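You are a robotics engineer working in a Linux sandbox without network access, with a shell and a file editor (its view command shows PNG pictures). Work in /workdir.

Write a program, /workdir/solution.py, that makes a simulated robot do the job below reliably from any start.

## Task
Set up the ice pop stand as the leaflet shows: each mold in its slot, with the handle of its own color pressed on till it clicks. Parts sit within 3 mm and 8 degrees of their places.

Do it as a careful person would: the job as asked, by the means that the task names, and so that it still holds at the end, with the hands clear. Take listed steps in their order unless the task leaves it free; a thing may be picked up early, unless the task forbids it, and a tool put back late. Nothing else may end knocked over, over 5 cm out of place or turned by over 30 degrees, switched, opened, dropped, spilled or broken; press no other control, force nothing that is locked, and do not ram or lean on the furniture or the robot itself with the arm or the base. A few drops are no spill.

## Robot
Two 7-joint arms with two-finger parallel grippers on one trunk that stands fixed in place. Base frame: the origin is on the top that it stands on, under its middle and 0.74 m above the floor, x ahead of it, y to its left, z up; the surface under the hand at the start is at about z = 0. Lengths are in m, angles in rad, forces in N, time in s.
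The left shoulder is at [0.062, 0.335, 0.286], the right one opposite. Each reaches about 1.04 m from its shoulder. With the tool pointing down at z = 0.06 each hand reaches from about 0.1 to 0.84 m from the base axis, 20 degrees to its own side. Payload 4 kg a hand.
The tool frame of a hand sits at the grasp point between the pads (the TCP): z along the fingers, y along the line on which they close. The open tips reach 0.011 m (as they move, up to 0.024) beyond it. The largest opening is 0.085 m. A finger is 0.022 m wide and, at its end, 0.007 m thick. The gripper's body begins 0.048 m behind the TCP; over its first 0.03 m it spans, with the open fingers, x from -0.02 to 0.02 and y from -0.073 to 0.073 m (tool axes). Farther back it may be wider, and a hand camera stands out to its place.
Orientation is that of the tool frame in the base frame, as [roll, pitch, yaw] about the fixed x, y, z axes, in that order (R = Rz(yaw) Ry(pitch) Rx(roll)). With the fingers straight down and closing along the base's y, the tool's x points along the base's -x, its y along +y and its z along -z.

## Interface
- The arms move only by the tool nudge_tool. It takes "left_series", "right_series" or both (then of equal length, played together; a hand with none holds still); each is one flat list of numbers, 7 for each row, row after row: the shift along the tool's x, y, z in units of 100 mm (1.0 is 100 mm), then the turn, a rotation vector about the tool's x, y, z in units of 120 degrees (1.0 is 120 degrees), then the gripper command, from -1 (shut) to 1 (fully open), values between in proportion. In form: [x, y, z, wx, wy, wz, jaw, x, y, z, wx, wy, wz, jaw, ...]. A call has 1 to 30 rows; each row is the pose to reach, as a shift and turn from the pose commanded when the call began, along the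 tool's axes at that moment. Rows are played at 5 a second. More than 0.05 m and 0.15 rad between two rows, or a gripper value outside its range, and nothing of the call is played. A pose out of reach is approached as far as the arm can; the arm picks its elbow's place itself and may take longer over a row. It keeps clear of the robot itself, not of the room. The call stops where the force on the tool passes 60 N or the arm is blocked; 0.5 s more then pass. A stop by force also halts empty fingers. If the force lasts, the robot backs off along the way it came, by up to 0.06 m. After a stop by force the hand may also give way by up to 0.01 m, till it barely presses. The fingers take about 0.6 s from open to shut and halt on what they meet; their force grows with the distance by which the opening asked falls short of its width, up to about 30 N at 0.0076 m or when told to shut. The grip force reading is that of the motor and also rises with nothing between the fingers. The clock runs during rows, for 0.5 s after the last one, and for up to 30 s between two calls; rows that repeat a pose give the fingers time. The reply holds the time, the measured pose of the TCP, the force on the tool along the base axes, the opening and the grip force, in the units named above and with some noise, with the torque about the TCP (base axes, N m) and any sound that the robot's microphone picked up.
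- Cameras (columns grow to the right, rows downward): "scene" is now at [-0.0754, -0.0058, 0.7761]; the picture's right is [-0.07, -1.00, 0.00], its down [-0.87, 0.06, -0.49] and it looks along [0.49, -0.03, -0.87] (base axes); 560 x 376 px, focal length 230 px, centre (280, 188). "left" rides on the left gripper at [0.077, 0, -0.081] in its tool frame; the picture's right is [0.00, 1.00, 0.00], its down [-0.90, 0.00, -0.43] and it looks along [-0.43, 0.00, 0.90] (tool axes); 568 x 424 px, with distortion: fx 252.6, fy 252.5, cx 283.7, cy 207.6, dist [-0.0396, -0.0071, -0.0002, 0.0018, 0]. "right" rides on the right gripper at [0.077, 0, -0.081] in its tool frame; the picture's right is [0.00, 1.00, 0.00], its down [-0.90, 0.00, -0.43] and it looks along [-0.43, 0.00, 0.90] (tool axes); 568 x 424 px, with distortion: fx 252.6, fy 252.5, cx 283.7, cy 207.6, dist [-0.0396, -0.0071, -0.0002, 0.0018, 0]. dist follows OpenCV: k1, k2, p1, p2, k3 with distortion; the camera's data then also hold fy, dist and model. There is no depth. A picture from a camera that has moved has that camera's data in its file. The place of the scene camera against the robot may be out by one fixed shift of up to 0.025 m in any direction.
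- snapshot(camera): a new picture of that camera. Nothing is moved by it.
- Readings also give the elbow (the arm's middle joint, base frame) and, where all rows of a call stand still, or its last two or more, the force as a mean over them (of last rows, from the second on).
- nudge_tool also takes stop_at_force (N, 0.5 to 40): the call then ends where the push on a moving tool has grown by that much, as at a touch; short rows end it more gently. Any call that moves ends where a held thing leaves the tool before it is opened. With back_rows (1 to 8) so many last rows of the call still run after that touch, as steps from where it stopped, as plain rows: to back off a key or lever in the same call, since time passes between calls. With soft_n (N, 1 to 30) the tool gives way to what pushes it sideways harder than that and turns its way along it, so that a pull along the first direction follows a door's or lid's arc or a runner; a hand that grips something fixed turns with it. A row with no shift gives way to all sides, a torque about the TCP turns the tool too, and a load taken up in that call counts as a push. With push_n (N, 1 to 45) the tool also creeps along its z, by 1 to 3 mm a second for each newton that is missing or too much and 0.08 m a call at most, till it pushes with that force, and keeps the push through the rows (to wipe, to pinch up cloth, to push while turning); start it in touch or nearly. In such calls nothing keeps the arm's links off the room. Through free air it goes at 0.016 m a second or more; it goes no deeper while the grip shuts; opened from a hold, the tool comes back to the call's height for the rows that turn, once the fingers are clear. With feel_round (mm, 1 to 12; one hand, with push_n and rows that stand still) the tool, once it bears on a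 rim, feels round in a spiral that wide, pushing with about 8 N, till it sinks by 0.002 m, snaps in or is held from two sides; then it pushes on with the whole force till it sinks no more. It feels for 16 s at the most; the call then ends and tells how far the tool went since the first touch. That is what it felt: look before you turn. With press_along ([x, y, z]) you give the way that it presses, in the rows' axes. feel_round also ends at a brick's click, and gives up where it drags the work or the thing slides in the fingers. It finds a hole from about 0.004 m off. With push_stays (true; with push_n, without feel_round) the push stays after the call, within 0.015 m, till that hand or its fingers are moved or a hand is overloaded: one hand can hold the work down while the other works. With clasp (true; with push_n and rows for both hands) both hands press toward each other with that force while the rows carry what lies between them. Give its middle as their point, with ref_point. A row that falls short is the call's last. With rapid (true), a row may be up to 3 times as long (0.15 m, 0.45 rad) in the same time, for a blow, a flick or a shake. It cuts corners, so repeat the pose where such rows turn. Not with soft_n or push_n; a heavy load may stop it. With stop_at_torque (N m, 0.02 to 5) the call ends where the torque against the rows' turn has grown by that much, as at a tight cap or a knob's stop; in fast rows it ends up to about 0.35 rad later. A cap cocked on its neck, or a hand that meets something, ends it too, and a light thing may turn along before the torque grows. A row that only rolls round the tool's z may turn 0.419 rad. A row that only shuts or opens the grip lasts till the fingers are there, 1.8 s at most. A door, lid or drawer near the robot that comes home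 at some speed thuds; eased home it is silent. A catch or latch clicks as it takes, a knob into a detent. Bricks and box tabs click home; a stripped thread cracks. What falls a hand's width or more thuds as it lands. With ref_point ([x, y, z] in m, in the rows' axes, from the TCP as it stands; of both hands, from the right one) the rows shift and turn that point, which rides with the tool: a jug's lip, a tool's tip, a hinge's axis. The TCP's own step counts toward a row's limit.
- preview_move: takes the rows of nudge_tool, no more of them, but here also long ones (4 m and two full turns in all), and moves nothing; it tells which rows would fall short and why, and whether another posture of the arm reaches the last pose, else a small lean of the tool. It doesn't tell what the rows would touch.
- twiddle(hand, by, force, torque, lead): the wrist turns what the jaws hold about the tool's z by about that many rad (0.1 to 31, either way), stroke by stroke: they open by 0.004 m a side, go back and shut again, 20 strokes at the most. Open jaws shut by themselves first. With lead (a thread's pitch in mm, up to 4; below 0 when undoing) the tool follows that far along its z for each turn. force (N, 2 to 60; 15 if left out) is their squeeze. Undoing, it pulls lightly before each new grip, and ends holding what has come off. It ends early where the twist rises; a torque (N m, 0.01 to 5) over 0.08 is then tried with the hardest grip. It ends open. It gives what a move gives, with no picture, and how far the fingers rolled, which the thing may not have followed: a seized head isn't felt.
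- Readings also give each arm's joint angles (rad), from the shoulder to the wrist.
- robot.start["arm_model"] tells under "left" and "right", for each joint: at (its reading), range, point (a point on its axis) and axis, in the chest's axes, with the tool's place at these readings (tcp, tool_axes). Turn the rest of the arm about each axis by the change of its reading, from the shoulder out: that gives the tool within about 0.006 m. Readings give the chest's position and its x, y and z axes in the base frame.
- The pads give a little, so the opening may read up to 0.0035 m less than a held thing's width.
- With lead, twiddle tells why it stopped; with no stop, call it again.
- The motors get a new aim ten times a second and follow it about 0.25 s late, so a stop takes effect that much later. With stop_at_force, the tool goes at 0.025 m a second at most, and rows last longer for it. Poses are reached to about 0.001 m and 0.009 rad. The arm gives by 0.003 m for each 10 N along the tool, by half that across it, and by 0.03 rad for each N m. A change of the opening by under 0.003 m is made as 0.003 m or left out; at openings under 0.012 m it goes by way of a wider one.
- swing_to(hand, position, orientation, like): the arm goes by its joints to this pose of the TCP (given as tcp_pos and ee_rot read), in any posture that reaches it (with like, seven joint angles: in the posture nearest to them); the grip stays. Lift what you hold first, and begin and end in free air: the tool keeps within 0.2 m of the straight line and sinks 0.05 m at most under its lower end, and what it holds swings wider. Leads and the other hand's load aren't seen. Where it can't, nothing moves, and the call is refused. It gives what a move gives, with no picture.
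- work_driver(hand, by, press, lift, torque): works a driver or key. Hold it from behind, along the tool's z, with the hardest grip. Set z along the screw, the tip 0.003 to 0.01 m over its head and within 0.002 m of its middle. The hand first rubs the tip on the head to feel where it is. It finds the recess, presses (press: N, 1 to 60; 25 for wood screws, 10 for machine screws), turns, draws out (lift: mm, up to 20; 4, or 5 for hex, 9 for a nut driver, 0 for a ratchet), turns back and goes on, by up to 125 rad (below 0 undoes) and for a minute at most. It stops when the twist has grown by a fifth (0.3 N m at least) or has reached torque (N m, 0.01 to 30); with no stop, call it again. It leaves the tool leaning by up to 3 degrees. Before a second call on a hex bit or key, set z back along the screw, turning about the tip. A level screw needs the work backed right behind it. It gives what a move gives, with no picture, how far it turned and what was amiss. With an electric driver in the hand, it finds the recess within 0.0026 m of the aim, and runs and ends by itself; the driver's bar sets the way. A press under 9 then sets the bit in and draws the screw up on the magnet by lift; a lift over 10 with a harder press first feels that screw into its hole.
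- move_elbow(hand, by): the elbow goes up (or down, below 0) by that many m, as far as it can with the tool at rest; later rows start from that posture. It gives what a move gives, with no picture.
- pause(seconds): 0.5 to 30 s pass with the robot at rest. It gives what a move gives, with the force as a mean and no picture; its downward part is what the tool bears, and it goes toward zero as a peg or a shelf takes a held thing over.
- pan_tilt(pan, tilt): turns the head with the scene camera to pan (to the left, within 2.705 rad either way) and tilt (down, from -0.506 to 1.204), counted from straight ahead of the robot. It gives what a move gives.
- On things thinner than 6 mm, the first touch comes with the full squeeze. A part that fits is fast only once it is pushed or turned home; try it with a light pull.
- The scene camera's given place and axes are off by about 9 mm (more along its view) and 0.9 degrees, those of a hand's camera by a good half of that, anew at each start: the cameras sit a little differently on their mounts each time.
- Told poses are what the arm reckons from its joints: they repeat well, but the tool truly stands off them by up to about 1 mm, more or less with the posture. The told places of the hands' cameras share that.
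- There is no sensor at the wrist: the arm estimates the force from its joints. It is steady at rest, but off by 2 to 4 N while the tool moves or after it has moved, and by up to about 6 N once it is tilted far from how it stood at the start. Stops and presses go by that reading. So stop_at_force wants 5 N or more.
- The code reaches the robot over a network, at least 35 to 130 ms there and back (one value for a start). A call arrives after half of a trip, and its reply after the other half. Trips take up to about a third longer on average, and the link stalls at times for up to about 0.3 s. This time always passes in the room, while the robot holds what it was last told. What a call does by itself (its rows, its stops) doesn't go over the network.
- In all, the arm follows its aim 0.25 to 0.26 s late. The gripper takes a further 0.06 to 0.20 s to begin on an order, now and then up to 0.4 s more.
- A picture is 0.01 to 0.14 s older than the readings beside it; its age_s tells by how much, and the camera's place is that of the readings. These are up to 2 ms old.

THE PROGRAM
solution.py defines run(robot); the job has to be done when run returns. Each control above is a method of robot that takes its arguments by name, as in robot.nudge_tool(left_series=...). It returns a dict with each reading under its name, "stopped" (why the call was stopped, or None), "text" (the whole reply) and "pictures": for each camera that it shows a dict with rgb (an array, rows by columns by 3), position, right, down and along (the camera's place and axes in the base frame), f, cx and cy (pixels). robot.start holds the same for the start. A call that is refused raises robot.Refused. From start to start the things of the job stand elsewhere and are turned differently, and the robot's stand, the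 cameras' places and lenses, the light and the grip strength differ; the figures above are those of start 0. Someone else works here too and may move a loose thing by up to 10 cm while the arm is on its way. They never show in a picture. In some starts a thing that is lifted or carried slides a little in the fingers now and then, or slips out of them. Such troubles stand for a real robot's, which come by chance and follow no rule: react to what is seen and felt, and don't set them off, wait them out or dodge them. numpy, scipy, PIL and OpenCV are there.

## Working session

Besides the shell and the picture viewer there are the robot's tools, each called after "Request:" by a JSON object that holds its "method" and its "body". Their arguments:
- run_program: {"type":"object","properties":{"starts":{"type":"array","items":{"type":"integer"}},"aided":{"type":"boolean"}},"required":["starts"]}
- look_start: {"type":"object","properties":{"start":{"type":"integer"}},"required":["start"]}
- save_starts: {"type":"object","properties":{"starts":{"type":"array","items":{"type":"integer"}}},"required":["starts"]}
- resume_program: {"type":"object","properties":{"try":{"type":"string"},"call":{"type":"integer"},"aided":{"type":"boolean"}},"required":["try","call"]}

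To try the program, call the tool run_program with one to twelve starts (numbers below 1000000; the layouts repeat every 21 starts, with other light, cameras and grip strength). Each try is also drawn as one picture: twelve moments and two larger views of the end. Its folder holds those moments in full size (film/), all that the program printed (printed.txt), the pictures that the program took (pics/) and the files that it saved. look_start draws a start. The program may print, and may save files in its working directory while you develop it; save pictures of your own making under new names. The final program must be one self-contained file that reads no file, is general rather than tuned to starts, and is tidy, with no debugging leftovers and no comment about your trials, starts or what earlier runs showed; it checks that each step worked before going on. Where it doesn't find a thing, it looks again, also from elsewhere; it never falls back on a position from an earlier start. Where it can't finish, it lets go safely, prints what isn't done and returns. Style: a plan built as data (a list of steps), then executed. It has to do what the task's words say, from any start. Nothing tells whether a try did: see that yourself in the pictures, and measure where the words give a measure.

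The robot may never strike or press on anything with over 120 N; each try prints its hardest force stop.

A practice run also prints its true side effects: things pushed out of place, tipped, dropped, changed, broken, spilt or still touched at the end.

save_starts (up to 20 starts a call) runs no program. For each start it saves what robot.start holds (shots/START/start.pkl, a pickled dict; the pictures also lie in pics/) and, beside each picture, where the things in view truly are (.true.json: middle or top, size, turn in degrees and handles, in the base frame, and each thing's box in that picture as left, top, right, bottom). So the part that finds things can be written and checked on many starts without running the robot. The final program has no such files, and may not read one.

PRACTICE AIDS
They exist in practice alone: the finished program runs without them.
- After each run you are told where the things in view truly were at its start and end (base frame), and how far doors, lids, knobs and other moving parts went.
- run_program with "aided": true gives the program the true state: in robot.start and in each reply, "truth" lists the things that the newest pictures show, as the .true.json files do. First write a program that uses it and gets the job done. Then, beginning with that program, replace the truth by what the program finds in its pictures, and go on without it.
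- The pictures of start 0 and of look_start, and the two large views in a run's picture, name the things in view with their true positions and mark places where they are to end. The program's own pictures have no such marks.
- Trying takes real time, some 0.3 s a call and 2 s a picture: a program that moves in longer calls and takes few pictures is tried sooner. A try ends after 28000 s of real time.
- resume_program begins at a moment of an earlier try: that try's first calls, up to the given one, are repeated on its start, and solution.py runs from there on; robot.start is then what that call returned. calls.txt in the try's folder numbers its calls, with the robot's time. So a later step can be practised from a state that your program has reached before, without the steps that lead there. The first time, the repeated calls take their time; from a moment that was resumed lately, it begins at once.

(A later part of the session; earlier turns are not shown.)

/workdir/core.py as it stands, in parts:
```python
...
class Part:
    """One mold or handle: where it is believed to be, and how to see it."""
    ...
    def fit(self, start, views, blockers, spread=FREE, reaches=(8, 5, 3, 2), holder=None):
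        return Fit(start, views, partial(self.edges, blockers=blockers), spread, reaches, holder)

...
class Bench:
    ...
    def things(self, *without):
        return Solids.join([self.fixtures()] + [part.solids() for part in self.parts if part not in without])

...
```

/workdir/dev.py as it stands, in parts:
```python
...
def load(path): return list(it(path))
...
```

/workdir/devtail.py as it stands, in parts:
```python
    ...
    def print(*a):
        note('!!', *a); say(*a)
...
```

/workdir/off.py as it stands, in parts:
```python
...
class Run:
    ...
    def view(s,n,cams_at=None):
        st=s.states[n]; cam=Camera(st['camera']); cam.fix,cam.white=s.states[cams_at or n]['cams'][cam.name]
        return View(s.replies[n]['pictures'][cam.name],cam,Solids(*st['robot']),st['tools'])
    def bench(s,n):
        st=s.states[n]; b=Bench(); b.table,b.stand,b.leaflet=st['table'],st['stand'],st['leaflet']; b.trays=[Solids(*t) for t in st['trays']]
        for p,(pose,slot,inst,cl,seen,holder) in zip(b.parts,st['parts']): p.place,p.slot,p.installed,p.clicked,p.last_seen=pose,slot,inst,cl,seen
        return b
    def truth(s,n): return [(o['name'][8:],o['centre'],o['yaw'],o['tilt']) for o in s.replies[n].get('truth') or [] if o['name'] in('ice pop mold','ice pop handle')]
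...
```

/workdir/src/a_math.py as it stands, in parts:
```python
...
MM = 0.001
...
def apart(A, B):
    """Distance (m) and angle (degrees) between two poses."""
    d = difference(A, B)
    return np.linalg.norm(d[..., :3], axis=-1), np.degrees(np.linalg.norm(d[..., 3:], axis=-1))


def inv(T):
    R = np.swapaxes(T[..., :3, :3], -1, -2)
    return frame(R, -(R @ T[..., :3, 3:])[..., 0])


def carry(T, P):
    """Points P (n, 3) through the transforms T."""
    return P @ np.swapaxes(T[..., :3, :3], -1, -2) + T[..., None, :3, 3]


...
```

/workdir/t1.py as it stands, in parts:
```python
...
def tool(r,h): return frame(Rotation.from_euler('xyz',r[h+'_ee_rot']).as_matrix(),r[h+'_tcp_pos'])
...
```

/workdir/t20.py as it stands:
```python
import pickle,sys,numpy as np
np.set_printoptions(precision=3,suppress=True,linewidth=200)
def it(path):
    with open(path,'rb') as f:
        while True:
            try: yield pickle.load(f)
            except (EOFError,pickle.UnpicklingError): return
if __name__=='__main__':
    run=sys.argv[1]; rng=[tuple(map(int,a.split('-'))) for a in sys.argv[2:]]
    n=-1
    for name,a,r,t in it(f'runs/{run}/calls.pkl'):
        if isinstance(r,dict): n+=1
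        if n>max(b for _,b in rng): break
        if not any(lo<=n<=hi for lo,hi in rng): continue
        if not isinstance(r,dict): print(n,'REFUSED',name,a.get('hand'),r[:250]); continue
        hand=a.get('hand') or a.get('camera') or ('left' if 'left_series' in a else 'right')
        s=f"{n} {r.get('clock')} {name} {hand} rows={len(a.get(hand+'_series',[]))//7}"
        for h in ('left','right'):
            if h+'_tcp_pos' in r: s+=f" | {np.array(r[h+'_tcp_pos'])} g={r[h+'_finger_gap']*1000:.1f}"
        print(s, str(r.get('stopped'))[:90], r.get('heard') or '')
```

```bash
cd /workdir && python t20.py 015_start7 238-246; python t20.py 015_start13 230-238; cat > t26.py <<'E'
"""Tight own-camera fits about the grasp-derived hold, against the truth."""
import sys
from off import *
class FakeArm:
    def __init__(s,name,pose,hold,gap): s.name,s.pose,s.hold,s.gap=name,pose,hold,gap
D=np.radians(1)
SP={'anchor':np.full(6,1e-7),'A':np.array([.5*MM,.5*MM,.5*MM,.5*D,.3*D,.5*D]),'B':np.array([.25*MM,.25*MM,.25*MM,.3*D,.15*D,.3*D]),'C':np.array([.12*MM,.15*MM,.12*MM,.2*D,.1*D,.2*D]),'loose':Part.HELD}
res=[]
for run in sys.argv[1:]:
    R=Run(run); anchor={}
    for n in sorted(R.states):
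        st=R.states[n]; b=R.bench(n) if st['stand'] is not None else None
        if b is None: continue
        for p,(pose,slot,inst,cl,seen,holder) in zip(b.parts,st['parts']):
            if holder is None: anchor.pop((p.name,'left'),None); anchor.pop((p.name,'right'),None); continue
            key=(p.name,holder); tool=st['tools'][holder]
            if key not in anchor: anchor[key]=[inv(tool)@pose,0]
            if st['camera']!=holder: continue
            anchor[key][1]+=1
            if anchor[key][1]>4: continue
            v=R.view(n); H=anchor[key][0]; T=tool@H
            m=n
            while not R.replies[m].get('truth'): m-=1
            o=min(R.truth(m),key=lambda o:np.linalg.norm(o[1]-T[:3,3]))
            p.holder=FakeArm(holder,tool,H,0); row={}
            for k,sp in SP.items():
                f=p.fit(H,[v],b.things(p),sp,holder=p.holder); P=tool@f.pose
                row[k]=np.r_[(T[:3,:3].T@(P[:3,3]-o[1]))*1e3,np.degrees(np.arccos(P[2,2]))-o[3],f.support,f.sought[0],apart(H,f.pose)[0]*1e3,np.linalg.norm(carry(f.pose,p.kind.cloud)-carry(H,p.kind.cloud),axis=1).max()*1e3]
            res.append((run,n,p.name,T[2,2]>.97,row))
import pickle; pickle.dump(res,open('/tmp/t26_%s.pkl'%sys.argv[1],'wb'))
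E
(python t26.py 015_start0 015_start2 015_start3 015_start5 015_start6 015_start7 &  python t26.py 015_start8 015_start9 015_start10 015_start11 015_start12 015_start13; wait)
cat > t27.py <<'E'
import pickle,glob,numpy as np
np.set_printoptions(precision=1,suppress=True,linewidth=200)
res=sum((pickle.load(open(f,'rb')) for f in glob.glob('/tmp/t26_*.pkl')),[])
for kind in ('mold','handle'):
  for up in (True,False):
    rows=[r for r in res if kind in r[2] and r[3]==up]; print(kind,up,len(rows))
    for k in rows[0][4]:
        a=np.array([r[4][k] for r in rows]); print(f'  {k:7}','rms',np.sqrt((a[:,:4]**2).mean(0)),'p95',np.percentile(np.abs(a[:,:4]),95,0),'support p2/p10/p50',np.percentile(a[:,4],[2,10,50])*100,'step p50/90/98',np.percentile(a[:,7],[50,90,98]))
for r in res:
    a=r[4]['B']
    if a[4]<.55 or a[7]>2.2: print(r[:4],'anchor',r[4]['anchor'][:4],'B',a[:4],round(a[4],2),a[5:],'loose',round(r[4]['loose'][4],2))
E
python t27.py
```

```text
238 421.4 nudge_tool right rows=3 | [0.34 0.42 0.3 ] g=65.6 | [0.345 0.017 0.125] g=21.6 None 
239 423.0 nudge_tool right rows=5 | [0.34 0.42 0.3 ] g=65.6 | [0.345 0.017 0.221] g=21.6 None 
240 None snapshot right rows=0 None 
241 427.3 nudge_tool left rows=3 | [0.34 0.42 0.3 ] g=65.6 | [0.345 0.017 0.221] g=21.6 None 
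242 432.0 swing_to right rows=0 | [0.34 0.42 0.3 ] g=65.6 | [ 0.34 -0.32  0.3 ] g=21.6 None 
243 433.9 nudge_tool left rows=3 | [0.34 0.42 0.3 ] g=65.6 | [ 0.34 -0.32  0.3 ] g=21.6 None 
244 437.2 swing_to right rows=0 | [0.34 0.42 0.3 ] g=65.6 | [ 0.219 -0.32   0.3  ] g=21.6 None 
245 439.2 nudge_tool left rows=3 | [0.34 0.42 0.3 ] g=65.6 | [ 0.22 -0.32  0.3 ] g=21.6 None 
246 441.8 swing_to right rows=0 | [0.34 0.42 0.3 ] g=65.6 | [ 0.22 -0.32  0.3 ] g=21.6 None 
230 401.4 nudge_tool left rows=3 | [ 0.346 -0.136  0.126] g=22.0 | [ 0.22 -0.42  0.4 ] g=23.6 None 
231 403.0 nudge_tool left rows=5 | [ 0.345 -0.136  0.205] g=22.0 | [ 0.22 -0.42  0.4 ] g=23.6 None 
232 None snapshot left rows=0 None 
233 405.2 nudge_tool left rows=3 | [ 0.346 -0.136  0.204] g=63.5 | [ 0.22 -0.42  0.4 ] g=23.6 None 
234 407.9 swing_to right rows=0 | [ 0.346 -0.136  0.204] g=63.5 | [ 0.22 -0.42  0.4 ] g=23.6 None 
235 409.4 nudge_tool left rows=3 | [ 0.346 -0.136  0.204] g=63.5 | [ 0.22 -0.42  0.4 ] g=23.6 None 
236 411.7 swing_to right rows=0 | [ 0.346 -0.136  0.204] g=63.5 | [ 0.22 -0.42  0.4 ] g=23.6 None 
237 413.3 nudge_tool left rows=3 | [ 0.346 -0.136  0.204] g=63.5 | [ 0.22 -0.42  0.4 ] g=23.6 None 
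238 415.9 swing_to right rows=0 | [ 0.346 -0.136  0.204] g=63.5 | [ 0.22 -0.42  0.4 ] g=23.6 None 
mold True 201
  anchor  rms [1.2 0.7 2.1 1.1] p95 [2.3 1.3 2.9 2.2] support p2/p10/p50 [18.7 27.7 58.7] step p50/90/98 [0. 0. 0.]
  A       rms [1.3 0.6 2.  1. ] p95 [2.3 1.2 2.4 2. ] support p2/p10/p50 [47.3 66.4 79.3] step p50/90/98 [0.9 1.5 1.9]
  B       rms [1.2 0.6 2.  1. ] p95 [2.3 1.1 2.6 2.2] support p2/p10/p50 [33.9 52.7 77.2] step p50/90/98 [0.6 0.9 1.1]
  C       rms [1.2 0.6 2.1 1.1] p95 [2.3 1.2 2.8 2.2] support p2/p10/p50 [25.3 41.1 72. ] step p50/90/98 [0.3 0.5 0.6]
  loose   rms [1.4 0.6 1.8 1. ] p95 [2.3 1.2 2.3 2. ] support p2/p10/p50 [60.4 74.2 83.2] step p50/90/98 [1.9 3.4 8.4]
mold False 3
  anchor  rms [1.3 1.  0.7 0.9] p95 [1.3 1.4 0.9 1.4] support p2/p10/p50 [43.8 46.1 57.3] step p50/90/98 [0. 0. 0.]
  A       rms [1.4 0.5 1.1 0.6] p95 [1.6 0.7 1.3 0.9] support p2/p10/p50 [82.  82.4 84.3] step p50/90/98 [1.  1.1 1.1]
  B       rms [1.5 0.6 0.8 0.8] p95 [1.6 0.9 1.1 1.3] support p2/p10/p50 [66.9 69.2 81. ] step p50/90/98 [0.6 0.9 1. ]
  C       rms [1.4 0.7 0.7 0.9] p95 [1.4 1.1 0.9 1.3] support p2/p10/p50 [59.1 61.6 73.8] step p50/90/98 [0.2 0.5 0.6]
  loose   rms [1.2 0.6 1.2 0.6] p95 [1.6 0.8 1.4 0.7] support p2/p10/p50 [88.  88.  88.1] step p50/90/98 [1.9 2.1 2.1]
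handle True 156
  anchor  rms [0.9 0.6 1.3 0.7] p95 [1.6 1.1 2.5 1.1] support p2/p10/p50 [10.7 21.3 54.8] step p50/90/98 [0. 0. 0.]
  A       rms [0.7 0.6 1.2 0.7] p95 [1.3 1.1 2.2 1.1] support p2/p10/p50 [52.9 63.5 77.4] step p50/90/98 [0.8 1.3 1.5]
  B       rms [0.8 0.5 1.3 0.7] p95 [1.5 1.1 2.4 1.2] support p2/p10/p50 [38.7 50.8 71.3] step p50/90/98 [0.4 0.7 1. ]
  C       rms [0.8 0.5 1.3 0.7] p95 [1.6 1.  2.5 1.2] support p2/p10/p50 [23.  37.5 63.3] step p50/90/98 [0.2 0.3 0.4]
  loose   rms [1.  0.5 0.9 1.8] p95 [1.7 1.1 1.9 3.4] support p2/p10/p50 [71.7 75.9 81.1] step p50/90/98 [3.3 5.2 6. ]
handle False 173
  anchor  rms [0.6 2.  1.  4.5] p95 [1.4 2.1 1.7 1.8] support p2/p10/p50 [ 6.7 22.7 53.7] step p50/90/98 [0. 0. 0.]
  A       rms [0.7 1.9 0.9 4.5] p95 [1.6 2.  1.6 1.7] support p2/p10/p50 [38.  54.7 76.9] step p50/90/98 [0.9 1.7 2.2]
  B       rms [0.6 2.  0.9 4.5] p95 [1.4 2.  1.7 1.8] support p2/p10/p50 [12.2 46.  75.6] step p50/90/98 [0.5 1.2 1.9]
  C       rms [0.6 2.  1.  4.5] p95 [1.3 2.1 1.6 1.8] support p2/p10/p50 [ 7.8 32.3 68.9] step p50/90/98 [0.3 0.8 1. ]
  loose   rms [0.8 1.2 1.1 4.5] p95 [1.6 2.4 2.3 2.7] support p2/p10/p50 [48.5 61.5 78.8] step p50/90/98 [1.8 4.1 6.9]
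('015_start0', 79, 'orange mold', np.True_) anchor [-2.   1.3 -2.4  0.2] B [-1.6  1.  -2.2  0.2] 0.32 [83.   0.5  0.6] loose 0.79
('015_start0', 81, 'orange mold', np.True_) anchor [-2.8  0.6 -2.8  1.4] B [-2.5  0.5 -2.8  1.3] 0.38 [82.   0.3  0.3] loose 0.89
('015_start0', 85, 'orange mold', np.True_) anchor [-2.3  0.6 -2.3 -0.2] B [-2.1  0.6 -2.2 -0.3] 0.25 [82.   0.3  0.3] loose 0.86
('015_start0', 153, 'blue mold', np.True_) anchor [ 1.1 -0.3  0.2  0.2] B [1.2 0.1 0.3 0.3] 0.36 [73.   0.4  0.7] loose 0.35
('015_start2', 105, 'orange mold', np.True_) anchor [-0.8  0.5  1.5  1.3] B [-0.6  0.7  1.5  1. ] 0.54 [75.   0.3  0.6] loose 0.63
('015_start2', 122, 'red mold', np.True_) anchor [0.7 0.2 1.8 0.6] B [0.2 0.1 1.4 0.6] 0.53 [83.   0.6  0.6] loose 0.8
('015_start2', 274, 'orange handle', np.False_) anchor [ 0.   0.2 -1.   0.9] B [ 0.3  0.3 -1.2  0.8] 0.53 [214.    0.4   0.4] loose 0.73
('015_start2', 277, 'orange handle', np.False_) anchor [ 0.   0.2 -1.   0.9] B [ 0.3  0.3 -1.1  0.8] 0.53 [214.    0.3   0.3] loose 0.72
('015_start3', 80, 'orange mold', np.True_) anchor [0.7 0.1 5.7 0.9] B [1.  0.4 5.5 1. ] 0.34 [106.    0.4   0.5] loose 0.72
('015_start3', 83, 'orange mold', np.True_) anchor [ 0.6  0.8  6.  -0.4] B [ 0.8  0.3  5.9 -0.4] 0.34 [105.    0.6   0.9] loose 0.75
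('015_start3', 288, 'orange handle', np.False_) anchor [-0.2  0.2  0.2  1. ] B [-0.7  0.2  0.1  0.9] 0.51 [37.   0.4  0.8] loose 0.79
('015_start3', 293, 'orange handle', np.False_) anchor [0.3 0.2 1.6 0.6] B [0.2 0.1 1.5 0.7] 0.34 [37.   0.2  0.4] loose 0.64
('015_start3', 296, 'orange handle', np.False_) anchor [0.4 0.3 1.7 0.6] B [0.2 0.2 1.6 0.7] 0.38 [37.   0.2  0.4] loose 0.65
('015_start3', 357, 'purple handle', np.False_) anchor [  0.9  12.9  -0.2 -35.9] B [  1.   12.8  -0.2 -36. ] 0.16 [207.    0.1   0.6] loose 0.32
('015_start3', 362, 'purple handle', np.False_) anchor [  0.7  13.1  -0.5 -32.5] B [  0.9  13.   -0.3 -32.7] 0.09 [193.    0.3   0.5] loose 0.25
('015_start3', 365, 'purple handle', np.False_) anchor [  0.7  13.2  -0.5 -32.5] B [  0.6  13.1  -0.5 -32.8] 0.15 [207.    0.2   0.6] loose 0.33
('015_start3', 418, 'blue handle', np.False_) anchor [ 0.5  0.7 -0.2 -0.6] B [ 0.1  0.5  0.1 -0.5] 0.43 [65.   0.5  0.5] loose 0.85
('015_start3', 422, 'blue handle', np.True_) anchor [ 1.3 -0.6 -0.3 -0.4] B [ 1.1 -0.8 -0.1 -0.4] 0.46 [51.   0.3  0.3] loose 0.83
('015_start3', 425, 'blue handle', np.True_) anchor [ 1.1  0.3 -0.   0.7] B [0.8 0.3 0.1 0.7] 0.51 [49.   0.3  0.3] loose 0.82
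('015_start3', 428, 'blue handle', np.True_) anchor [ 1.2  0.1 -0.7 -0. ] B [ 1.1  0.3 -0.7 -0. ] 0.51 [43.   0.2  0.2] loose 0.8
('015_start5', 64, 'yellow mold', np.True_) anchor [1.7 0.3 0.6 3.5] B [1.4 0.4 0.3 3.4] 0.47 [83.   0.4  0.5] loose 0.52
('015_start6', 226, 'yellow handle', np.False_) anchor [-0.4  0.9  0.4  0.9] B [-0.3  0.8  0.3  0.9] 0.46 [14.   0.2  0.3] loose 0.61
('015_start6', 231, 'yellow handle', np.False_) anchor [-0.3  1.3  0.4  0. ] B [-0.2  1.2  0.3  0.1] 0.39 [13.   0.2  0.2] loose 0.59
('015_start6', 234, 'yellow handle', np.False_) anchor [-0.3  1.2  0.5  0. ] B [-0.2  1.1  0.4  0.1] 0.39 [13.   0.2  0.3] loose 0.59
('015_start6', 247, 'yellow handle', np.True_) anchor [ 0.8  0.3  0.8 -0.5] B [ 0.5  0.6  0.9 -0.4] 0.48 [51.   0.4  0.4] loose 0.83
('015_start6', 250, 'yellow handle', np.True_) anchor [ 0.8 -0.  -0.1  1. ] B [0.6 0.1 0.  1. ] 0.5 [50.   0.3  0.3] loose 0.82
('015_start6', 253, 'yellow handle', np.True_) anchor [1.2 0.4 0.8 0.2] B [1.1 0.3 0.9 0.2] 0.54 [44.   0.1  0.1] loose 0.79
('015_start6', 415, 'blue handle', np.False_) anchor [ 0.   0.8 -0.1  2.3] B [ 0.3  0.7 -0.2  2.3] 0.46 [36.   0.3  0.5] loose 0.78
('015_start6', 420, 'blue handle', np.False_) anchor [-0.3  0.3  0.3  1.5] B [-0.6  0.2  0.1  1.3] 0.5 [36.   0.3  0.5] loose 0.79
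('015_start6', 423, 'blue handle', np.False_) anchor [-0.3  0.3  0.3  1.5] B [-0.6  0.2  0.1  1.3] 0.5 [36.   0.3  0.5] loose 0.79
('015_start6', 436, 'blue handle', np.True_) anchor [ 0.   0.8  0.  -0.6] B [-0.2  0.7  0.1 -0.6] 0.48 [50.   0.3  0.3] loose 0.83
('015_start6', 439, 'blue handle', np.True_) anchor [ 0.7 -0.1  0.9  0.5] B [ 0.6 -0.   0.9  0.5] 0.51 [49.   0.2  0.2] loose 0.82
('015_start6', 484, 'green handle', np.False_) anchor [-0.5  0.2  0.6  1. ] B [-0.3  0.1  0.5  1. ] 0.47 [26.   0.3  0.5] loose 0.61
('015_start6', 506, 'green handle', np.True_) anchor [0.9 0.  0.4 0.1] B [0.7 0.1 0.4 0.1] 0.49 [51.   0.3  0.3] loose 0.83
('015_start6', 509, 'green handle', np.True_) anchor [1.1 0.5 0.8 0.6] B [0.9 0.4 0.9 0.6] 0.48 [50.   0.2  0.2] loose 0.83
('015_start6', 512, 'green handle', np.True_) anchor [0.8 0.8 1.  0.6] B [0.6 0.5 1.  0.6] 0.54 [44.   0.3  0.3] loose 0.8
('015_start7', 113, 'red mold', np.True_) anchor [-1.   1.1  2.5 -0.1] B [-0.6  0.9  2.3 -0.5] 0.34 [81.   0.5  0.7] loose 0.87
('015_start7', 117, 'red mold', np.True_) anchor [-0.9  1.1  2.6  0.7] B [-0.5  0.7  2.4  0.3] 0.33 [80.   0.6  0.9] loose 0.88
('015_start7', 160, 'blue mold', np.True_) anchor [0.3 0.7 1.4 1.4] B [0.4 0.5 1.3 1.4] 0.52 [73.   0.2  0.3] loose 0.74
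('015_start7', 167, 'blue mold', np.True_) anchor [-0.3  1.2  2.2  0.6] B [-0.3  0.9  2.1  0.7] 0.51 [73.   0.2  0.3] loose 0.62
('015_start7', 224, 'yellow handle', np.False_) anchor [ 0.4 -0.3 -1.4 -0.2] B [ 0.2 -0.3 -1.2 -0.3] 0.47 [62.   0.3  0.4] loose 0.79
('015_start7', 228, 'yellow handle', np.True_) anchor [ 0.8  0.4 -1.1  0.5] B [ 0.6  0.5 -1.   0.5] 0.47 [48.   0.2  0.3] loose 0.78
('015_start7', 231, 'yellow handle', np.True_) anchor [ 0.1  0.5 -1.6  0.6] B [-0.1  0.5 -1.5  0.6] 0.48 [46.   0.2  0.2] loose 0.77
('015_start7', 234, 'yellow handle', np.True_) anchor [ 0.9 -0.2 -1.   0.7] B [ 0.8 -0.1 -0.9  0.7] 0.54 [40.   0.2  0.2] loose 0.73
('015_start8', 106, 'orange mold', np.True_) anchor [-0.   1.2 -2.3 -0.4] B [ 0.3  1.5 -2.1 -0.2] 0.39 [65.   0.5  0.7] loose 0.77
('015_start8', 114, 'orange mold', np.True_) anchor [ 0.8  1.7 -2.   0.1] B [ 0.9  1.9 -1.8 -0.2] 0.51 [65.   0.3  0.6] loose 0.79
('015_start8', 211, 'green mold', np.True_) anchor [ 0.9 -0.5  0.3 -0.2] B [ 0.2 -0.4  0.3 -0.2] 0.53 [91.   0.8  0.9] loose 0.83
('015_start8', 234, 'yellow handle', np.False_) anchor [-0.   2.2  1.1 -0.8] B [-1.9  1.9  1.  -0.2] 0.53 [236.    1.9   2.5] loose 0.73
('015_start8', 237, 'yellow handle', np.False_) anchor [-0.1  2.1  1.1 -0.8] B [-2.1  1.8  1.  -0.2] 0.66 [236.    2.1   2.7] loose 0.73
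('015_start8', 251, 'yellow handle', np.True_) anchor [-2.2  0.3  0.  -0.1] B [-2.1  0.7  0.  -0. ] 0.52 [48.   0.4  0.4] loose 0.84
('015_start8', 280, 'orange handle', np.True_) anchor [ 1.  -0.3  1.   0.5] B [ 0.8 -0.4  1.   0.5] 0.49 [43.   0.2  0.2] loose 0.79
('015_start8', 320, 'red handle', np.False_) anchor [-0.3 -0.  -1.6 -0.9] B [ 0.  -0.7 -1.7 -0.8] 0.54 [61.   0.7  0.9] loose 0.86
('015_start8', 326, 'red handle', np.True_) anchor [ 0.1 -0.2 -1.   0.4] B [ 0.4 -0.6 -1.1  0.3] 0.48 [46.   0.6  0.7] loose 0.85
('015_start8', 448, 'green handle', np.False_) anchor [-1.6  0.9 -0.1  3.3] B [-1.4  1.  -0.1  3.3] 0.06 [40.   0.2  0.4] loose 0.77
('015_start8', 457, 'green handle', np.False_) anchor [0.1 0.7 0.5 2. ] B [0.4 0.7 0.5 2.3] 0.1 [39.   0.3  0.7] loose 0.79
('015_start8', 460, 'green handle', np.False_) anchor [0.1 0.7 0.5 2. ] B [0.4 0.7 0.5 2.3] 0.1 [39.   0.3  0.7] loose 0.79
('015_start9', 93, 'orange mold', np.True_) anchor [ 0.5  1.1  9.1 -0.8] B [ 0.6  0.9  9.  -0.7] 0.19 [83.   0.2  0.3] loose 0.78
('015_start9', 95, 'orange mold', np.True_) anchor [-0.2  1.4  9.6  0.3] B [0.  1.1 9.5 0.2] 0.34 [83.   0.4  0.5] loose 0.89
('015_start9', 99, 'orange mold', np.True_) anchor [0.1 1.1 9.8 0.2] B [0.3 0.8 9.7 0.1] 0.34 [83.   0.4  0.5] loose 0.89
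('015_start9', 167, 'blue mold', np.True_) anchor [-2.   0.1  0.2  0.8] B [-1.9  0.3  0.3  0.7] 0.52 [80.   0.3  0.3] loose 0.87
('015_start9', 171, 'blue mold', np.True_) anchor [-2.1 -0.7  1.2  2.4] B [-1.9 -0.4  1.4  2.4] 0.52 [80.   0.4  0.5] loose 0.75
('015_start9', 315, 'red handle', np.False_) anchor [0.5 0.4 0.4 0.6] B [0.5 0.3 0.4 0.6] 0.55 [12.   0.1  0.1] loose 0.57
('015_start9', 321, 'red handle', np.False_) anchor [ 0.1  0.2  0.7 -0.3] B [ 0.   0.1  0.7 -0.4] 0.55 [12.   0.1  0.1] loose 0.57
('015_start9', 324, 'red handle', np.False_) anchor [ 0.1  0.2  0.7 -0.3] B [ 0.   0.1  0.6 -0.4] 0.55 [12.   0.1  0.1] loose 0.57
('015_start9', 386, 'blue handle', np.False_) anchor [-1.4  0.5  0.5  0.5] B [-1.4  0.6  0.7  0.6] 0.5 [10.   0.2  0.2] loose 0.5
('015_start9', 392, 'blue handle', np.False_) anchor [0.2 1.  1.1 0.2] B [0.3 0.9 1.  0.1] 0.5 [10.   0.2  0.2] loose 0.5
('015_start9', 395, 'blue handle', np.False_) anchor [0.2 0.9 1.1 0.2] B [0.3 0.8 1.  0.1] 0.5 [10.   0.2  0.3] loose 0.47
('015_start9', 452, 'green handle', np.True_) anchor [-0.9 -0.7  1.1 -0. ] B [-0.7 -0.9  1.  -0. ] 0.53 [45.   0.3  0.3] loose 0.83
('015_start10', 277, 'orange handle', np.True_) anchor [-1.5 -0.4  2.3 -2.5] B [-1.4  0.1  2.2 -2.5] 0.55 [45.   0.5  0.7] loose 0.76
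('015_start10', 283, 'orange handle', np.True_) anchor [-1.6  0.1  2.5  0.1] B [-1.5  0.3  2.5  0.1] 0.51 [41.   0.3  0.3] loose 0.75
('015_start10', 388, 'blue handle', np.False_) anchor [-0.6  0.2  0.5  0.4] B [-0.6  0.2  0.4  0.4] 0.49 [35.   0.1  0.2] loose 0.62
('015_start10', 391, 'blue handle', np.False_) anchor [-0.6  0.2  0.5  0.4] B [-0.6  0.2  0.4  0.4] 0.47 [35.   0.1  0.1] loose 0.61
('015_start11', 74, 'yellow mold', np.True_) anchor [1.  1.9 1.7 1. ] B [0.4 2.  1.5 1. ] 0.45 [88.   0.6  0.6] loose 0.82
('015_start11', 226, 'yellow handle', np.False_) anchor [-1.1 -1.9 -1.2 -0.6] B [-1.3 -2.4 -1.1 -0.6] 0.32 [66.   0.6  0.6] loose 0.75
('015_start11', 255, 'orange handle', np.False_) anchor [ 0.  -1.6 -0.8  0.9] B [ 0.3 -1.4 -0.8  1. ] 0.35 [190.    0.3   0.4] loose 0.78
('015_start11', 261, 'orange handle', np.False_) anchor [-0.3 -1.4 -0.7  0. ] B [-0.1 -1.4 -0.1  0.2] 0.41 [191.    0.6   0.8] loose 0.79
('015_start11', 264, 'orange handle', np.False_) anchor [-0.3 -1.4 -0.7  0. ] B [-0.2 -1.4 -0.1 -0. ] 0.38 [190.    0.6   0.6] loose 0.81
('015_start11', 272, 'orange handle', np.False_) anchor [ 0.2 -1.1  0.8 -0.4] B [-0.1 -1.7  1.  -0.4] 0.47 [66.   0.7  0.9] loose 0.72
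('015_start11', 276, 'orange handle', np.True_) anchor [ 1.2  1.4  0.7 -0.2] B [ 1.   0.9  0.9 -0.2] 0.45 [50.   0.6  0.7] loose 0.77
('015_start11', 279, 'orange handle', np.True_) anchor [ 0.8  1.4  0.9 -0.3] B [ 0.6  0.9  1.  -0.3] 0.51 [49.   0.6  0.7] loose 0.75
('015_start11', 316, 'red handle', np.False_) anchor [ 0.1  0.  -3.9 -1.6] B [-0.1  0.1 -3.8 -1.6] 0.4 [60.   0.2  0.2] loose 0.72
('015_start11', 323, 'red handle', np.True_) anchor [ 1.1 -0.  -3.5 -0.1] B [ 1.  -0.1 -3.4 -0.1] 0.28 [47.   0.1  0.1] loose 0.81
('015_start11', 326, 'red handle', np.True_) anchor [ 1.  -0.1 -3.1  2.4] B [ 0.9 -0.1 -3.   2.4] 0.35 [44.   0.1  0.1] loose 0.8
('015_start11', 329, 'red handle', np.True_) anchor [ 1.   1.  -2.9  2. ] B [ 0.9  0.9 -2.8  2. ] 0.38 [40.   0.1  0.1] loose 0.78
('015_start11', 390, 'purple handle', np.True_) anchor [ 1.3 -0.2  2.8 -0.4] B [ 1.1  0.1  2.9 -0.4] 0.52 [42.   0.4  0.4] loose 0.78
('015_start11', 437, 'blue handle', np.True_) anchor [ 1.2  0.6 -0.4 -0.7] B [ 1.   0.4 -0.4 -0.8] 0.53 [43.   0.3  0.4] loose 0.8
('015_start11', 440, 'blue handle', np.True_) anchor [ 1.4  0.1 -0.1 -0.3] B [ 1.3 -0.  -0.1 -0.3] 0.54 [40.   0.2  0.2] loose 0.79
('015_start11', 485, 'green handle', np.True_) anchor [1.  0.3 0.4 0.3] B [0.8 0.4 0.5 0.3] 0.53 [49.   0.2  0.3] loose 0.81
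('015_start12', 165, 'blue mold', np.True_) anchor [-0.3 -1.2  2.4 -0.3] B [-0.5 -0.3  2.2 -0.2] 0.53 [83.   0.9  1.1] loose 0.86
('015_start12', 169, 'blue mold', np.True_) anchor [-0.1 -1.5  2.   0.7] B [-0.5 -0.9  1.8  1. ] 0.55 [83.   0.8  1. ] loose 0.83
('015_start12', 278, 'orange handle', np.False_) anchor [-0.4  0.5 -0.1  0.5] B [-0.7  0.3 -0.2  0.5] 0.5 [36.   0.3  0.4] loose 0.55
('015_start12', 282, 'orange handle', np.True_) anchor [ 0.1 -0.1  0.1  0.7] B [-0.3 -0.2  0.   0.7] 0.3 [36.   0.4  0.4] loose 0.78
('015_start12', 333, 'red handle', np.True_) anchor [-0.8 -0.3  1.3 -0.4] B [-0.6  0.1  1.  -0.4] 0.54 [49.   0.6  0.7] loose 0.84
```

```bash
cd /workdir && cat > t28.py <<'E'
"""Which things changed place between the first and last sighting (stand, trays, leaflet), and all kinds in the truth."""
import sys,dev,numpy as np
for run in sys.argv[1:]:
    seen={}
    try:
      for n,(name,a,r,t) in enumerate(dev.it(f'runs/{run}/calls.pkl')):
        if n>900: break
        if not isinstance(r,dict): continue
        for o in r.get('truth') or []:
            if o['name'][8:] in('mold','handle'): continue
            L=seen.setdefault(o['name'],[])
            if not any(np.abs(np.subtract(o['centre'],c)).max()<0.003 for _,c in L): L.append((n,o['centre']))
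    except FileNotFoundError: continue
    print(run,{k:(len(v) if len(v)<=(2 if 'tray' in k else 1) else v) for k,v in seen.items()})
E
python t28.py $(ls runs | grep '^0\(09\|11\|15\)'); cat runs/015_start*/notes.txt | grep '!!' | sed 's/.*: //' | sed 's/\(red\|orange\|yellow\|green\|blue\|purple\)/X/g' | sort | uniq -c; for r in runs/015_start*; do echo $r $(grep -c 'hand over' $r/notes.txt) $(grep 'pick .* mold' $r/notes.txt | awk '{print $5,$6,$8}' | tr '\n' ';'); done
```

```text
011_start1 {'leaflet': 1, 'parts tray': 2, 'ice pop stand': 1}
011_start14 {'leaflet': 1, 'parts tray': 2, 'ice pop stand': 1}
011_start3 {'leaflet': 1, 'parts tray': 2, 'ice pop stand': 1}
011_start4 {'parts tray': 2, 'leaflet': 1, 'ice pop stand': 1, 'tall freezer door': 1}
015_start0 {'parts tray': 2, 'leaflet': 1, 'ice pop stand': 1}
015_start10 {'leaflet': 1, 'parts tray': 2, 'ice pop stand': 1}
015_start11 {'parts tray': 2, 'leaflet': 1, 'ice pop stand': 1}
015_start12 {'leaflet': 1, 'parts tray': 2, 'ice pop stand': 1}
015_start13 {'leaflet': 1, 'ice pop stand': 1, 'parts tray': 2}
015_start2 {'leaflet': 1, 'parts tray': 2, 'ice pop stand': 1}
015_start3 {'leaflet': 1, 'parts tray': 2, 'ice pop stand': 1}
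015_start5 {'ice pop stand': 1, 'leaflet': 1, 'parts tray': 2}
015_start6 {'leaflet': 1, 'parts tray': 2, 'ice pop stand': 1}
015_start7 {'leaflet': 1, 'parts tray': 2, 'ice pop stand': 1}
015_start8 {'parts tray': 2, 'leaflet': 1, 'ice pop stand': 1}
015_start9 {'leaflet': 1, 'parts tray': 2, 'ice pop stand': 1}
      4 X handle
      2 X handle, X handle, X handle, X handle, X handle
      3 X mold
     32 no free route for the left arm
      2 press the back row's handles on; press the front row's handles on; check the finished stand
      1 press the front row's handles on; check the finished stand
      2 the X handle did not click
     10 the X handle does not go in
      6 the X handle met something
      3 the X mold does not go in
      2 the X mold slipped out of the hand
runs/015_start0 0 mold left width;mold right width;mold left width;mold left width;mold right width;
runs/015_start10 5 mold left width;mold right width;mold right width;mold left width;mold right width;mold right width;
runs/015_start11 6 mold left width;mold left width;mold left width;mold left width;mold right width;mold left width;
runs/015_start12 6 mold left width;mold right width;mold left width;mold left width;mold right width;mold right width;
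runs/015_start13 1 mold left width;mold right width;mold left width;mold left width;mold right width;mold right width;
runs/015_start2 4 mold left width;mold left width;mold right width;mold left width;mold left width;mold right width;mold right width;
runs/015_start3 5 mold left width;mold left width;mold left width;mold left width;mold left width;mold right width;mold left width;
runs/015_start5 0 mold right width;mold left width;
runs/015_start6 5 mold left width;mold right width;mold left width;mold left width;mold left width;mold left width;mold right width;
runs/015_start7 1 mold left width;mold right width;mold left width;mold left width;mold right width;mold right width;
runs/015_start8 5 mold left width;mold right width;mold right width;mold left width;mold left width;mold right width;mold right width;
runs/015_start9 5 mold left width;mold right width;mold left width;mold left width;mold left width;mold right width;mold right width;
```

```bash
cd /workdir && python t21.py 011_start1 011_start14 011_start3 011_start4 2>&1 | cut -c1-260; echo; python t21.py $(ls runs | grep '^015') | cut -c1-260
```

```text
011_start1 203 slide left swing_to handle gap 9.9 9.9 [-0.  0. 41.] -> [ 1. -0. 45.] down in tool [ 0. -0. 10.] z 0.176
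011_start1 231 slide left swing_to handle gap 54.1 54.1 [-5. -0.  7.] -> [-3. -0.  9.] down in tool [ 3. -4.  9.] z 0.305
011_start1 248 slide right swing_to handle gap 9.9 9.9 [-1. -0. 39.] -> [ 1.  0. 45.] down in tool [-2.  3.  9.] z 0.245
011_start1 305 slide left swing_to handle gap 54.1 54.1 [6. 1. 7.] -> [ 7. -0. 10.] down in tool [4. 7. 7.] z 0.191
011_start1 377 slide left swing_to handle gap 9.9 9.9 [-0.  0. 39.] -> [ 1. -0. 46.] down in tool [ 3. -1. 10.] z 0.331
011_start14 145 SLIP right swing_to mold gap 25.5 -> 0.0 from [0.107, 0.182, 0.32] tilt 15 tcp [159. 122. 306.] toolz [-3.  2. -9.] now [([0.318, 0.107, 0.024], 97), ([0.175, 0.116, 0.012], 89)] thud
      then 146 [('mold', [0.319, 0.108, 0.022], 98), ('mold', [0.175, 0.116, 0.011], 88)]
011_start14 752 slide left swing_to handle gap 10.0 10.0 [-0. -0. 41.] -> [ 0.  0. 44.] down in tool [ 0. -0. 10.] z 0.178
011_start3 118 slide left nudge_tool mold gap 25.5 25.3 [-1.  0. 44.] -> [-1.  0. 39.] down in tool [-0.  0. 10.] z 0.175
011_start3 163 SLIP left nudge_tool mold gap 25.5 -> 0.0 from [0.279, 0.408, 0.045] tilt 0 tcp [281. 409. 134.] toolz [ -2.  -0. -10.] now [([0.267, 0.384, 0.025], 84)] None
      then 164 [('mold', [0.266, 0.383, 0.023], 87)]
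011_start3 205 SLIP left swing_to mold gap 25.5 -> 0.0 from [0.2, 0.362, 0.188] tilt 71 tcp [240. 396. 215.] toolz [-4. -6. -7.] now [([0.498, 0.658, 0.019], 77)] thud
      then 206 [('mold', [0.488, 1.102, -0.727], 87)]
011_start4 50 slide left nudge_tool mold gap 26.8 25.6 [-0. -4. 45.] -> [-1. -1. 46.] down in tool [-0. -1. 10.] z 0.089
011_start4 288 slide left swing_to handle gap 54.0 54.0 [ 6.  0. 17.] -> [ 9.  0. 18.] down in tool [7. 7. 2.] z 0.184

015_start10 275 slide left swing_to handle gap 9.9 9.9 [ 0.  0. 39.] -> [ 3.  0. 42.] down in tool [3. 2. 9.] z 0.21
015_start11 227 slide right swing_to handle gap 9.9 9.9 [ 0. -2. 39.] -> [ 1.  1. 40.] down in tool [-1.  3. 10.] z 0.204
015_start11 301 slide right swing_to handle gap 54.1 54.1 [-5.  1. 18.] -> [-3.  2. 19.] down in tool [-7.  2.  6.] z 0.185
015_start11 410 slide right swing_to handle gap 11.9 11.9 [-29.   1.  24.] -> [-26.   1.  24.] down in tool [-5.  3.  8.] z 0.181
015_start11 414 slide right swing_to handle gap 11.9 11.9 [-26.  -2.  24.] -> [-29.  -2.  23.] down in tool [ 7. -0.  7.] z 0.231
015_start3 76 SLIP left nudge_tool mold gap 25.5 -> 25.5 from [0.169, 0.378, 0.041] tilt 0 tcp [170. 385.  88.] toolz [-0. -6. -8.] now [([0.169, 0.378, 0.047], 0)] None
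      then 77 [('mold', [0.169, 0.378, 0.047], 0)]
015_start3 355 slide right nudge_tool handle gap 12.0 12.0 [20.  0. 14.] -> [22. -0. 25.] down in tool [4. 0. 9.] z 0.052
015_start9 89 SLIP left nudge_tool mold gap 25.5 -> 25.5 from [0.187, 0.09, 0.041] tilt 1 tcp [188.  90.  94.] toolz [  0.   0. -10.] now [([0.188, 0.09, 0.046], 1)] None
      then 90 [('mold', [0.188, 0.09, 0.046], 1)]
015_start9 91 slide left nudge_tool mold gap 25.5 25.5 [ 1.  0. 47.] -> [ 1.  0. 52.] down in tool [ 0.  0. 10.] z 0.041
```

```bash
cd /workdir && python - <<'E'
import pickle,glob,numpy as np
np.set_printoptions(precision=1,suppress=True,linewidth=200)
res=sum((pickle.load(open(f,'rb')) for f in glob.glob('/tmp/t26_*.pkl')),[])
rows=[]
for r in res:
    a=r[4]['A']; l=r[4]['loose']; n=a[5]; hits=a[4]*(n+10); e=r[4]['anchor']
    big=np.linalg.norm(e[:3])>3.3 or abs(e[3])>2.6
    if hits<.72*n or big: rows.append((hits/max(n,1),f"{r[0]} {r[1]} {r[2]} up={r[3]} anchor {e[:4]} A {a[:4]} share {hits/max(n,1):.2f} n={n:.0f} step {a[7]:.1f} loose {l[4]*(l[5]+10)/max(l[5],1):.2f} {l[:4]} {'BIG' if big else ''}"))
for _,s in sorted(rows): print(s)
print(len(res))
E
```

```text
015_start3 357 purple handle up=False anchor [  0.9  12.9  -0.2 -35.9] A [  1.   12.6  -0.  -36. ] share 0.20 n=210 step 0.9 loose 0.33 [  1.2   6.5  -1.3 -36.3] BIG
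015_start9 93 orange mold up=True anchor [ 0.5  1.1  9.1 -0.8] A [ 1.   0.5  8.8 -0.2] share 0.27 n=83 step 1.2 loose 0.88 [1.5 0.2 1.4 0.6] BIG
015_start3 365 purple handle up=False anchor [  0.7  13.2  -0.5 -32.5] A [  0.9  12.4   0.5 -33.1] share 0.33 n=214 step 1.8 loose 0.34 [  0.6   4.8  -2.8 -30.5] BIG
015_start3 362 purple handle up=False anchor [  0.7  13.1  -0.5 -32.5] A [  0.9  12.4   0.5 -33.1] share 0.34 n=214 step 1.8 loose 0.27 [  1.1   6.2  -2.4 -32. ] BIG
015_start11 323 red handle up=True anchor [ 1.1 -0.  -3.5 -0.1] A [ 0.6 -0.2 -3.1 -0.2] share 0.35 n=46 step 0.7 loose 1.00 [0.4 0.3 0.2 2.1] BIG
015_start0 153 blue mold up=True anchor [ 1.1 -0.3  0.2  0.2] A [1.2 0.3 0.3 0.3] share 0.41 n=74 step 0.8 loose 0.38 [-2.3  1.1 -1.8  4. ] 
015_start0 85 orange mold up=True anchor [-2.3  0.6 -2.3 -0.2] A [-1.2  0.6 -1.8 -0.4] share 0.43 n=82 step 1.3 loose 0.96 [-0.2  0.5  1.3 -0.5] 
015_start8 448 green handle up=False anchor [-1.6  0.9 -0.1  3.3] A [-0.5  0.8 -0.5  3.2] share 0.44 n=45 step 2.1 loose 0.94 [-0.4 -1.5  0.7 -1.1] BIG
015_start11 255 orange handle up=False anchor [ 0.  -1.6 -0.8  0.9] A [ 0.1 -0.8 -0.7  1.1] share 0.46 n=192 step 1.2 loose 0.82 [ 0.3  0.7 -0.4  0.3] 
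015_start0 81 orange mold up=True anchor [-2.8  0.6 -2.8  1.4] A [-1.7  0.6 -2.5  1.1] share 0.48 n=81 step 1.2 loose 1.00 [-1.   0.6  0.9  0.5] BIG
015_start11 326 red handle up=True anchor [ 1.  -0.1 -3.1  2.4] A [ 0.6 -0.1 -2.6  2.4] share 0.49 n=43 step 0.6 loose 1.00 [ 0.3 -0.  -0.5 -1. ] 
015_start11 316 red handle up=False anchor [ 0.1  0.  -3.9 -1.6] A [-0.7  0.1 -3.3 -1.5] share 0.49 n=59 step 1.2 loose 0.84 [-1.8  0.4 -2.2  0.3] BIG
015_start11 264 orange handle up=False anchor [-0.3 -1.4 -0.7  0. ] A [-0.1 -1.3  0.1  0. ] share 0.49 n=190 step 0.9 loose 0.85 [-0.1  0.   0.4 -0.8] 
015_start11 261 orange handle up=False anchor [-0.3 -1.4 -0.7  0. ] A [ 0.  -1.4  0.2  0.3] share 0.50 n=191 step 1.1 loose 0.83 [-0.   0.1  0.5 -0.4] 
015_start8 460 green handle up=False anchor [0.1 0.7 0.5 2. ] A [ 1.2  0.4 -0.1  2.5] share 0.50 n=40 step 1.9 loose 0.98 [ 1.   0.9 -0.9  0.7] 
015_start8 457 green handle up=False anchor [0.1 0.7 0.5 2. ] A [ 1.1  0.4 -0.   2.5] share 0.53 n=40 step 1.9 loose 0.98 [ 1.1  0.8 -0.8  0.6] 
015_start9 99 orange mold up=True anchor [0.1 1.1 9.8 0.2] A [ 1.   0.4  9.5 -0.3] share 0.53 n=83 step 1.5 loose 1.00 [-0.2  0.5  1.3 -0.7] BIG
015_start11 329 red handle up=True anchor [ 1.   1.  -2.9  2. ] A [ 0.8  0.8 -2.5  2. ] share 0.54 n=39 step 0.5 loose 1.00 [ 0.9  0.8 -0.8 -1.6] 
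015_start9 95 orange mold up=True anchor [-0.2  1.4  9.6  0.3] A [0.9 0.7 9.2 0. ] share 0.54 n=83 step 1.4 loose 1.00 [-0.2  0.9  1.4 -0.4] BIG
015_start2 277 orange handle up=False anchor [ 0.   0.2 -1.   0.9] A [ 0.3  0.6 -1.1  0.7] share 0.58 n=215 step 0.8 loose 0.75 [ 0.4  0.9 -0.9 -0.1] 
015_start3 80 orange mold up=True anchor [0.7 0.1 5.7 0.9] A [2.2 0.2 4.9 1.2] share 0.58 n=106 step 1.8 loose 0.79 [ 7.1 -0.2 10.1  4.3] BIG
015_start7 167 blue mold up=True anchor [-0.3  1.2  2.2  0.6] A [-0.3  0.8  2.   0.5] share 0.59 n=73 step 0.6 loose 0.71 [ 0.1 -0.   1.4 -0.5] 
015_start5 64 yellow mold up=True anchor [1.7 0.3 0.6 3.5] A [1.2 0.5 0.4 3.3] share 0.59 n=83 step 0.8 loose 0.57 [-0.9  0.7  1.3 -0.2] BIG
015_start2 274 orange handle up=False anchor [ 0.   0.2 -1.   0.9] A [ 0.3  0.7 -1.1  0.7] share 0.59 n=214 step 0.8 loose 0.76 [ 0.5  0.6 -0.9 -0.1] 
015_start11 218 yellow handle up=False anchor [-1.2  1.8 -0.8 -0.8] A [-0.6  1.2  0.  -0.6] share 0.61 n=214 step 1.3 loose 0.72 [-0.5 -0.7 -0.   0.2] 
015_start11 215 yellow handle up=False anchor [-1.2  1.8 -0.8 -0.8] A [-0.7  1.2  0.  -0.5] share 0.63 n=214 step 1.3 loose 0.73 [-0.6 -0.5  0.   0.3] 
015_start12 95 orange mold up=True anchor [ 1.  -0.3  1.7  0.4] A [ 0.7 -0.3  1.7  0.3] share 0.63 n=84 step 0.4 loose 0.60 [ 0.6 -0.2  1.5  0.9] 
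015_start2 105 orange mold up=True anchor [-0.8  0.5  1.5  1.3] A [-0.5  0.7  1.3  0.8] share 0.64 n=74 step 0.8 loose 0.71 [0.3 0.2 0.4 0.6] 
015_start11 209 yellow handle up=False anchor [-0.2  1.5 -0.6 -1.9] A [-0.1  0.9 -0.3 -1.9] share 0.64 n=216 step 1.0 loose 0.71 [-0.2 -1.6 -0.1 -2. ] 
015_start3 428 blue handle up=True anchor [ 1.2  0.1 -0.7 -0. ] A [ 0.7  0.3 -0.5 -0.1] share 0.65 n=43 step 0.6 loose 1.00 [-0.1  0.1 -1.1 -1.5] 
015_start7 65 yellow mold up=True anchor [0.7 0.3 1.3 0.2] A [ 0.7  0.1  1.3 -0.2] share 0.65 n=81 step 0.7 loose 0.67 [ 0.9  0.3  1.3 -0.9] 
015_start3 296 orange handle up=False anchor [0.4 0.3 1.7 0.6] A [ 0.1 -0.1  1.3  0.7] share 0.66 n=38 step 0.9 loose 0.83 [ 0.6 -0.6  3.  -0.2] 
015_start5 60 yellow mold up=True anchor [1.8 0.6 1.2 3.2] A [1.4 0.8 0.6 3.1] share 0.66 n=82 step 0.9 loose 0.67 [-0.3  1.1  1.3 -0.5] BIG
015_start6 253 yellow handle up=True anchor [1.2 0.4 0.8 0.2] A [0.8 0.4 0.9 0.2] share 0.66 n=44 step 0.4 loose 0.98 [-0.   0.5 -0.1 -3.9] 
015_start8 106 orange mold up=True anchor [-0.   1.2 -2.3 -0.4] A [ 0.5  1.8 -1.7  0. ] share 0.67 n=88 step 1.4 loose 0.86 [-0.3  1.6  1.   0.4] 
015_start7 58 yellow mold up=True anchor [-0.4 -0.1  1.3  0.4] A [-0.2 -0.5  1.   0.1] share 0.68 n=81 step 0.7 loose 0.70 [ 0.8 -0.2  1.4  2. ] 
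015_start3 293 orange handle up=False anchor [0.3 0.2 1.6 0.6] A [-0.  -0.1  1.2  0.7] share 0.68 n=38 step 0.9 loose 0.83 [ 0.5 -0.8  3.1 -0.3] 
015_start8 254 yellow handle up=True anchor [-2.5 -0.2  0.5  0.7] A [-1.8 -0.1  0.3  0.8] share 0.69 n=48 step 0.8 loose 0.96 [ 1.4 -0.1  0.5 -0.8] 
015_start12 270 orange handle up=False anchor [0.4 1.  0.3 0. ] A [0.4 0.7 0.  0.1] share 0.69 n=181 step 0.4 loose 0.71 [ 0.4  0.7 -0.1  0.4] 
015_start12 267 orange handle up=False anchor [0.4 1.  0.3 0. ] A [0.4 0.7 0.1 0.1] share 0.70 n=181 step 0.5 loose 0.74 [ 0.4  0.6 -0.1  0.4] 
015_start11 70 yellow mold up=True anchor [0.1 2.5 2.1 0.6] A [-0.9  2.1  2.   0.4] share 0.70 n=88 step 1.2 loose 0.87 [-0.9  1.9  2.7  0.3] 
015_start2 267 orange handle up=False anchor [ 0.1  0.7 -1.7  1.7] A [ 0.1  1.4 -1.2  1.3] share 0.71 n=219 step 1.2 loose 0.80 [ 0.4  0.3 -0.8 -0.7] 
015_start13 59 yellow mold up=True anchor [-2.4  0.2  2.3 -0.5] A [-2.3 -0.5  1.6 -0.8] share 0.72 n=86 step 1.2 loose 0.73 [-1.6 -0.4  0.8 -0.8] BIG
015_start0 79 orange mold up=True anchor [-2.   1.3 -2.4  0.2] A [-0.6  0.7 -1.3  0.2] share 0.74 n=82 step 2.0 loose 0.89 [ 0.3  0.8 -1.9  0.4] BIG
015_start6 61 yellow mold up=True anchor [ 2.2 -0.1  2.9 -0.4] A [ 2.2  0.4  2.2 -0.7] share 0.76 n=82 step 1.1 loose 0.76 [ 1.7  0.6  1.5 -0.5] BIG
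015_start11 387 purple handle up=True anchor [1.3 0.1 3.3 0.1] A [0.8 0.5 3.2 0.1] share 0.78 n=45 step 0.7 loose 0.84 [ 0.1  0.6  2.4 -0.7] BIG
015_start11 379 purple handle up=False anchor [ 0.1 -1.5  3.  -0.5] A [-0.6 -2.1  2.9 -0. ] share 0.82 n=76 step 1.3 loose 0.89 [-1.2 -2.2  1.9  0.6] BIG
015_start11 140 purple mold up=True anchor [0.6 0.9 1.2 2.7] A [0.7 0.6 0.8 2.5] share 0.83 n=81 step 0.7 loose 0.94 [0.4 0.6 1.2 0.3] BIG
015_start3 87 orange mold up=True anchor [ 0.3  0.3  6.3 -0.2] A [ 1.5 -0.   5.9 -0.1] share 0.84 n=93 step 1.5 loose 0.98 [ 1.5  0.   0.8 -1.3] BIG
015_start11 138 purple mold up=True anchor [0.9 0.8 1.3 2.9] A [1.  0.4 0.9 2.7] share 0.84 n=81 step 1.0 loose 0.97 [-0.   0.3  0.5  0.3] BIG
015_start11 144 purple mold up=True anchor [1.6 0.2 1.5 2.8] A [ 1.8 -0.2  1.3  2.7] share 0.84 n=81 step 1.0 loose 0.86 [ 1.5 -0.4  1.4  1.3] BIG
015_start5 58 yellow mold up=True anchor [ 2.7 -0.   0.3  3.5] A [ 2.5 -0.3  0.1  3.4] share 0.84 n=83 step 0.7 loose 0.89 [-0.1  0.   1.5 -0.1] BIG
015_start3 83 orange mold up=True anchor [ 0.6  0.8  6.  -0.4] A [ 2.1 -0.1  5.2 -0.4] share 0.85 n=107 step 2.0 loose 0.81 [ 5.3 -0.2  9.5 -2.6] BIG
015_start3 55 yellow mold up=True anchor [ 1.8 -0.2  3.3  1.6] A [ 1.7 -0.1  2.6  1.5] share 0.85 n=82 step 1.0 loose 0.96 [ 0.7 -0.   2.   0.4] BIG
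015_start6 57 yellow mold up=True anchor [2.2 0.2 2.9 0.3] A [2.2 1.  1.9 0.5] share 0.86 n=83 step 1.4 loose 0.86 [1.6 1.2 1.3 0.7] BIG
015_start3 52 yellow mold up=True anchor [ 2.2 -0.2  2.4  0.6] A [ 2.6 -0.3  1.7  0.6] share 0.89 n=82 step 1.0 loose 0.91 [ 1.7 -0.3  1.2 -0.5] BIG
015_start13 155 blue mold up=True anchor [ 2.7  0.   2.  -0.6] A [ 2.8  0.4  1.9 -0.6] share 0.91 n=91 step 0.5 loose 0.97 [ 2.3  0.3  1.7 -0.9] BIG
015_start11 308 red handle up=False anchor [ 1.5  1.4 -2.6 -1.5] A [ 0.3  1.5 -3.3 -1.7] share 0.97 n=219 step 2.1 loose 0.98 [ 0.3  1.4 -3.3 -1.4] BIG
533
```

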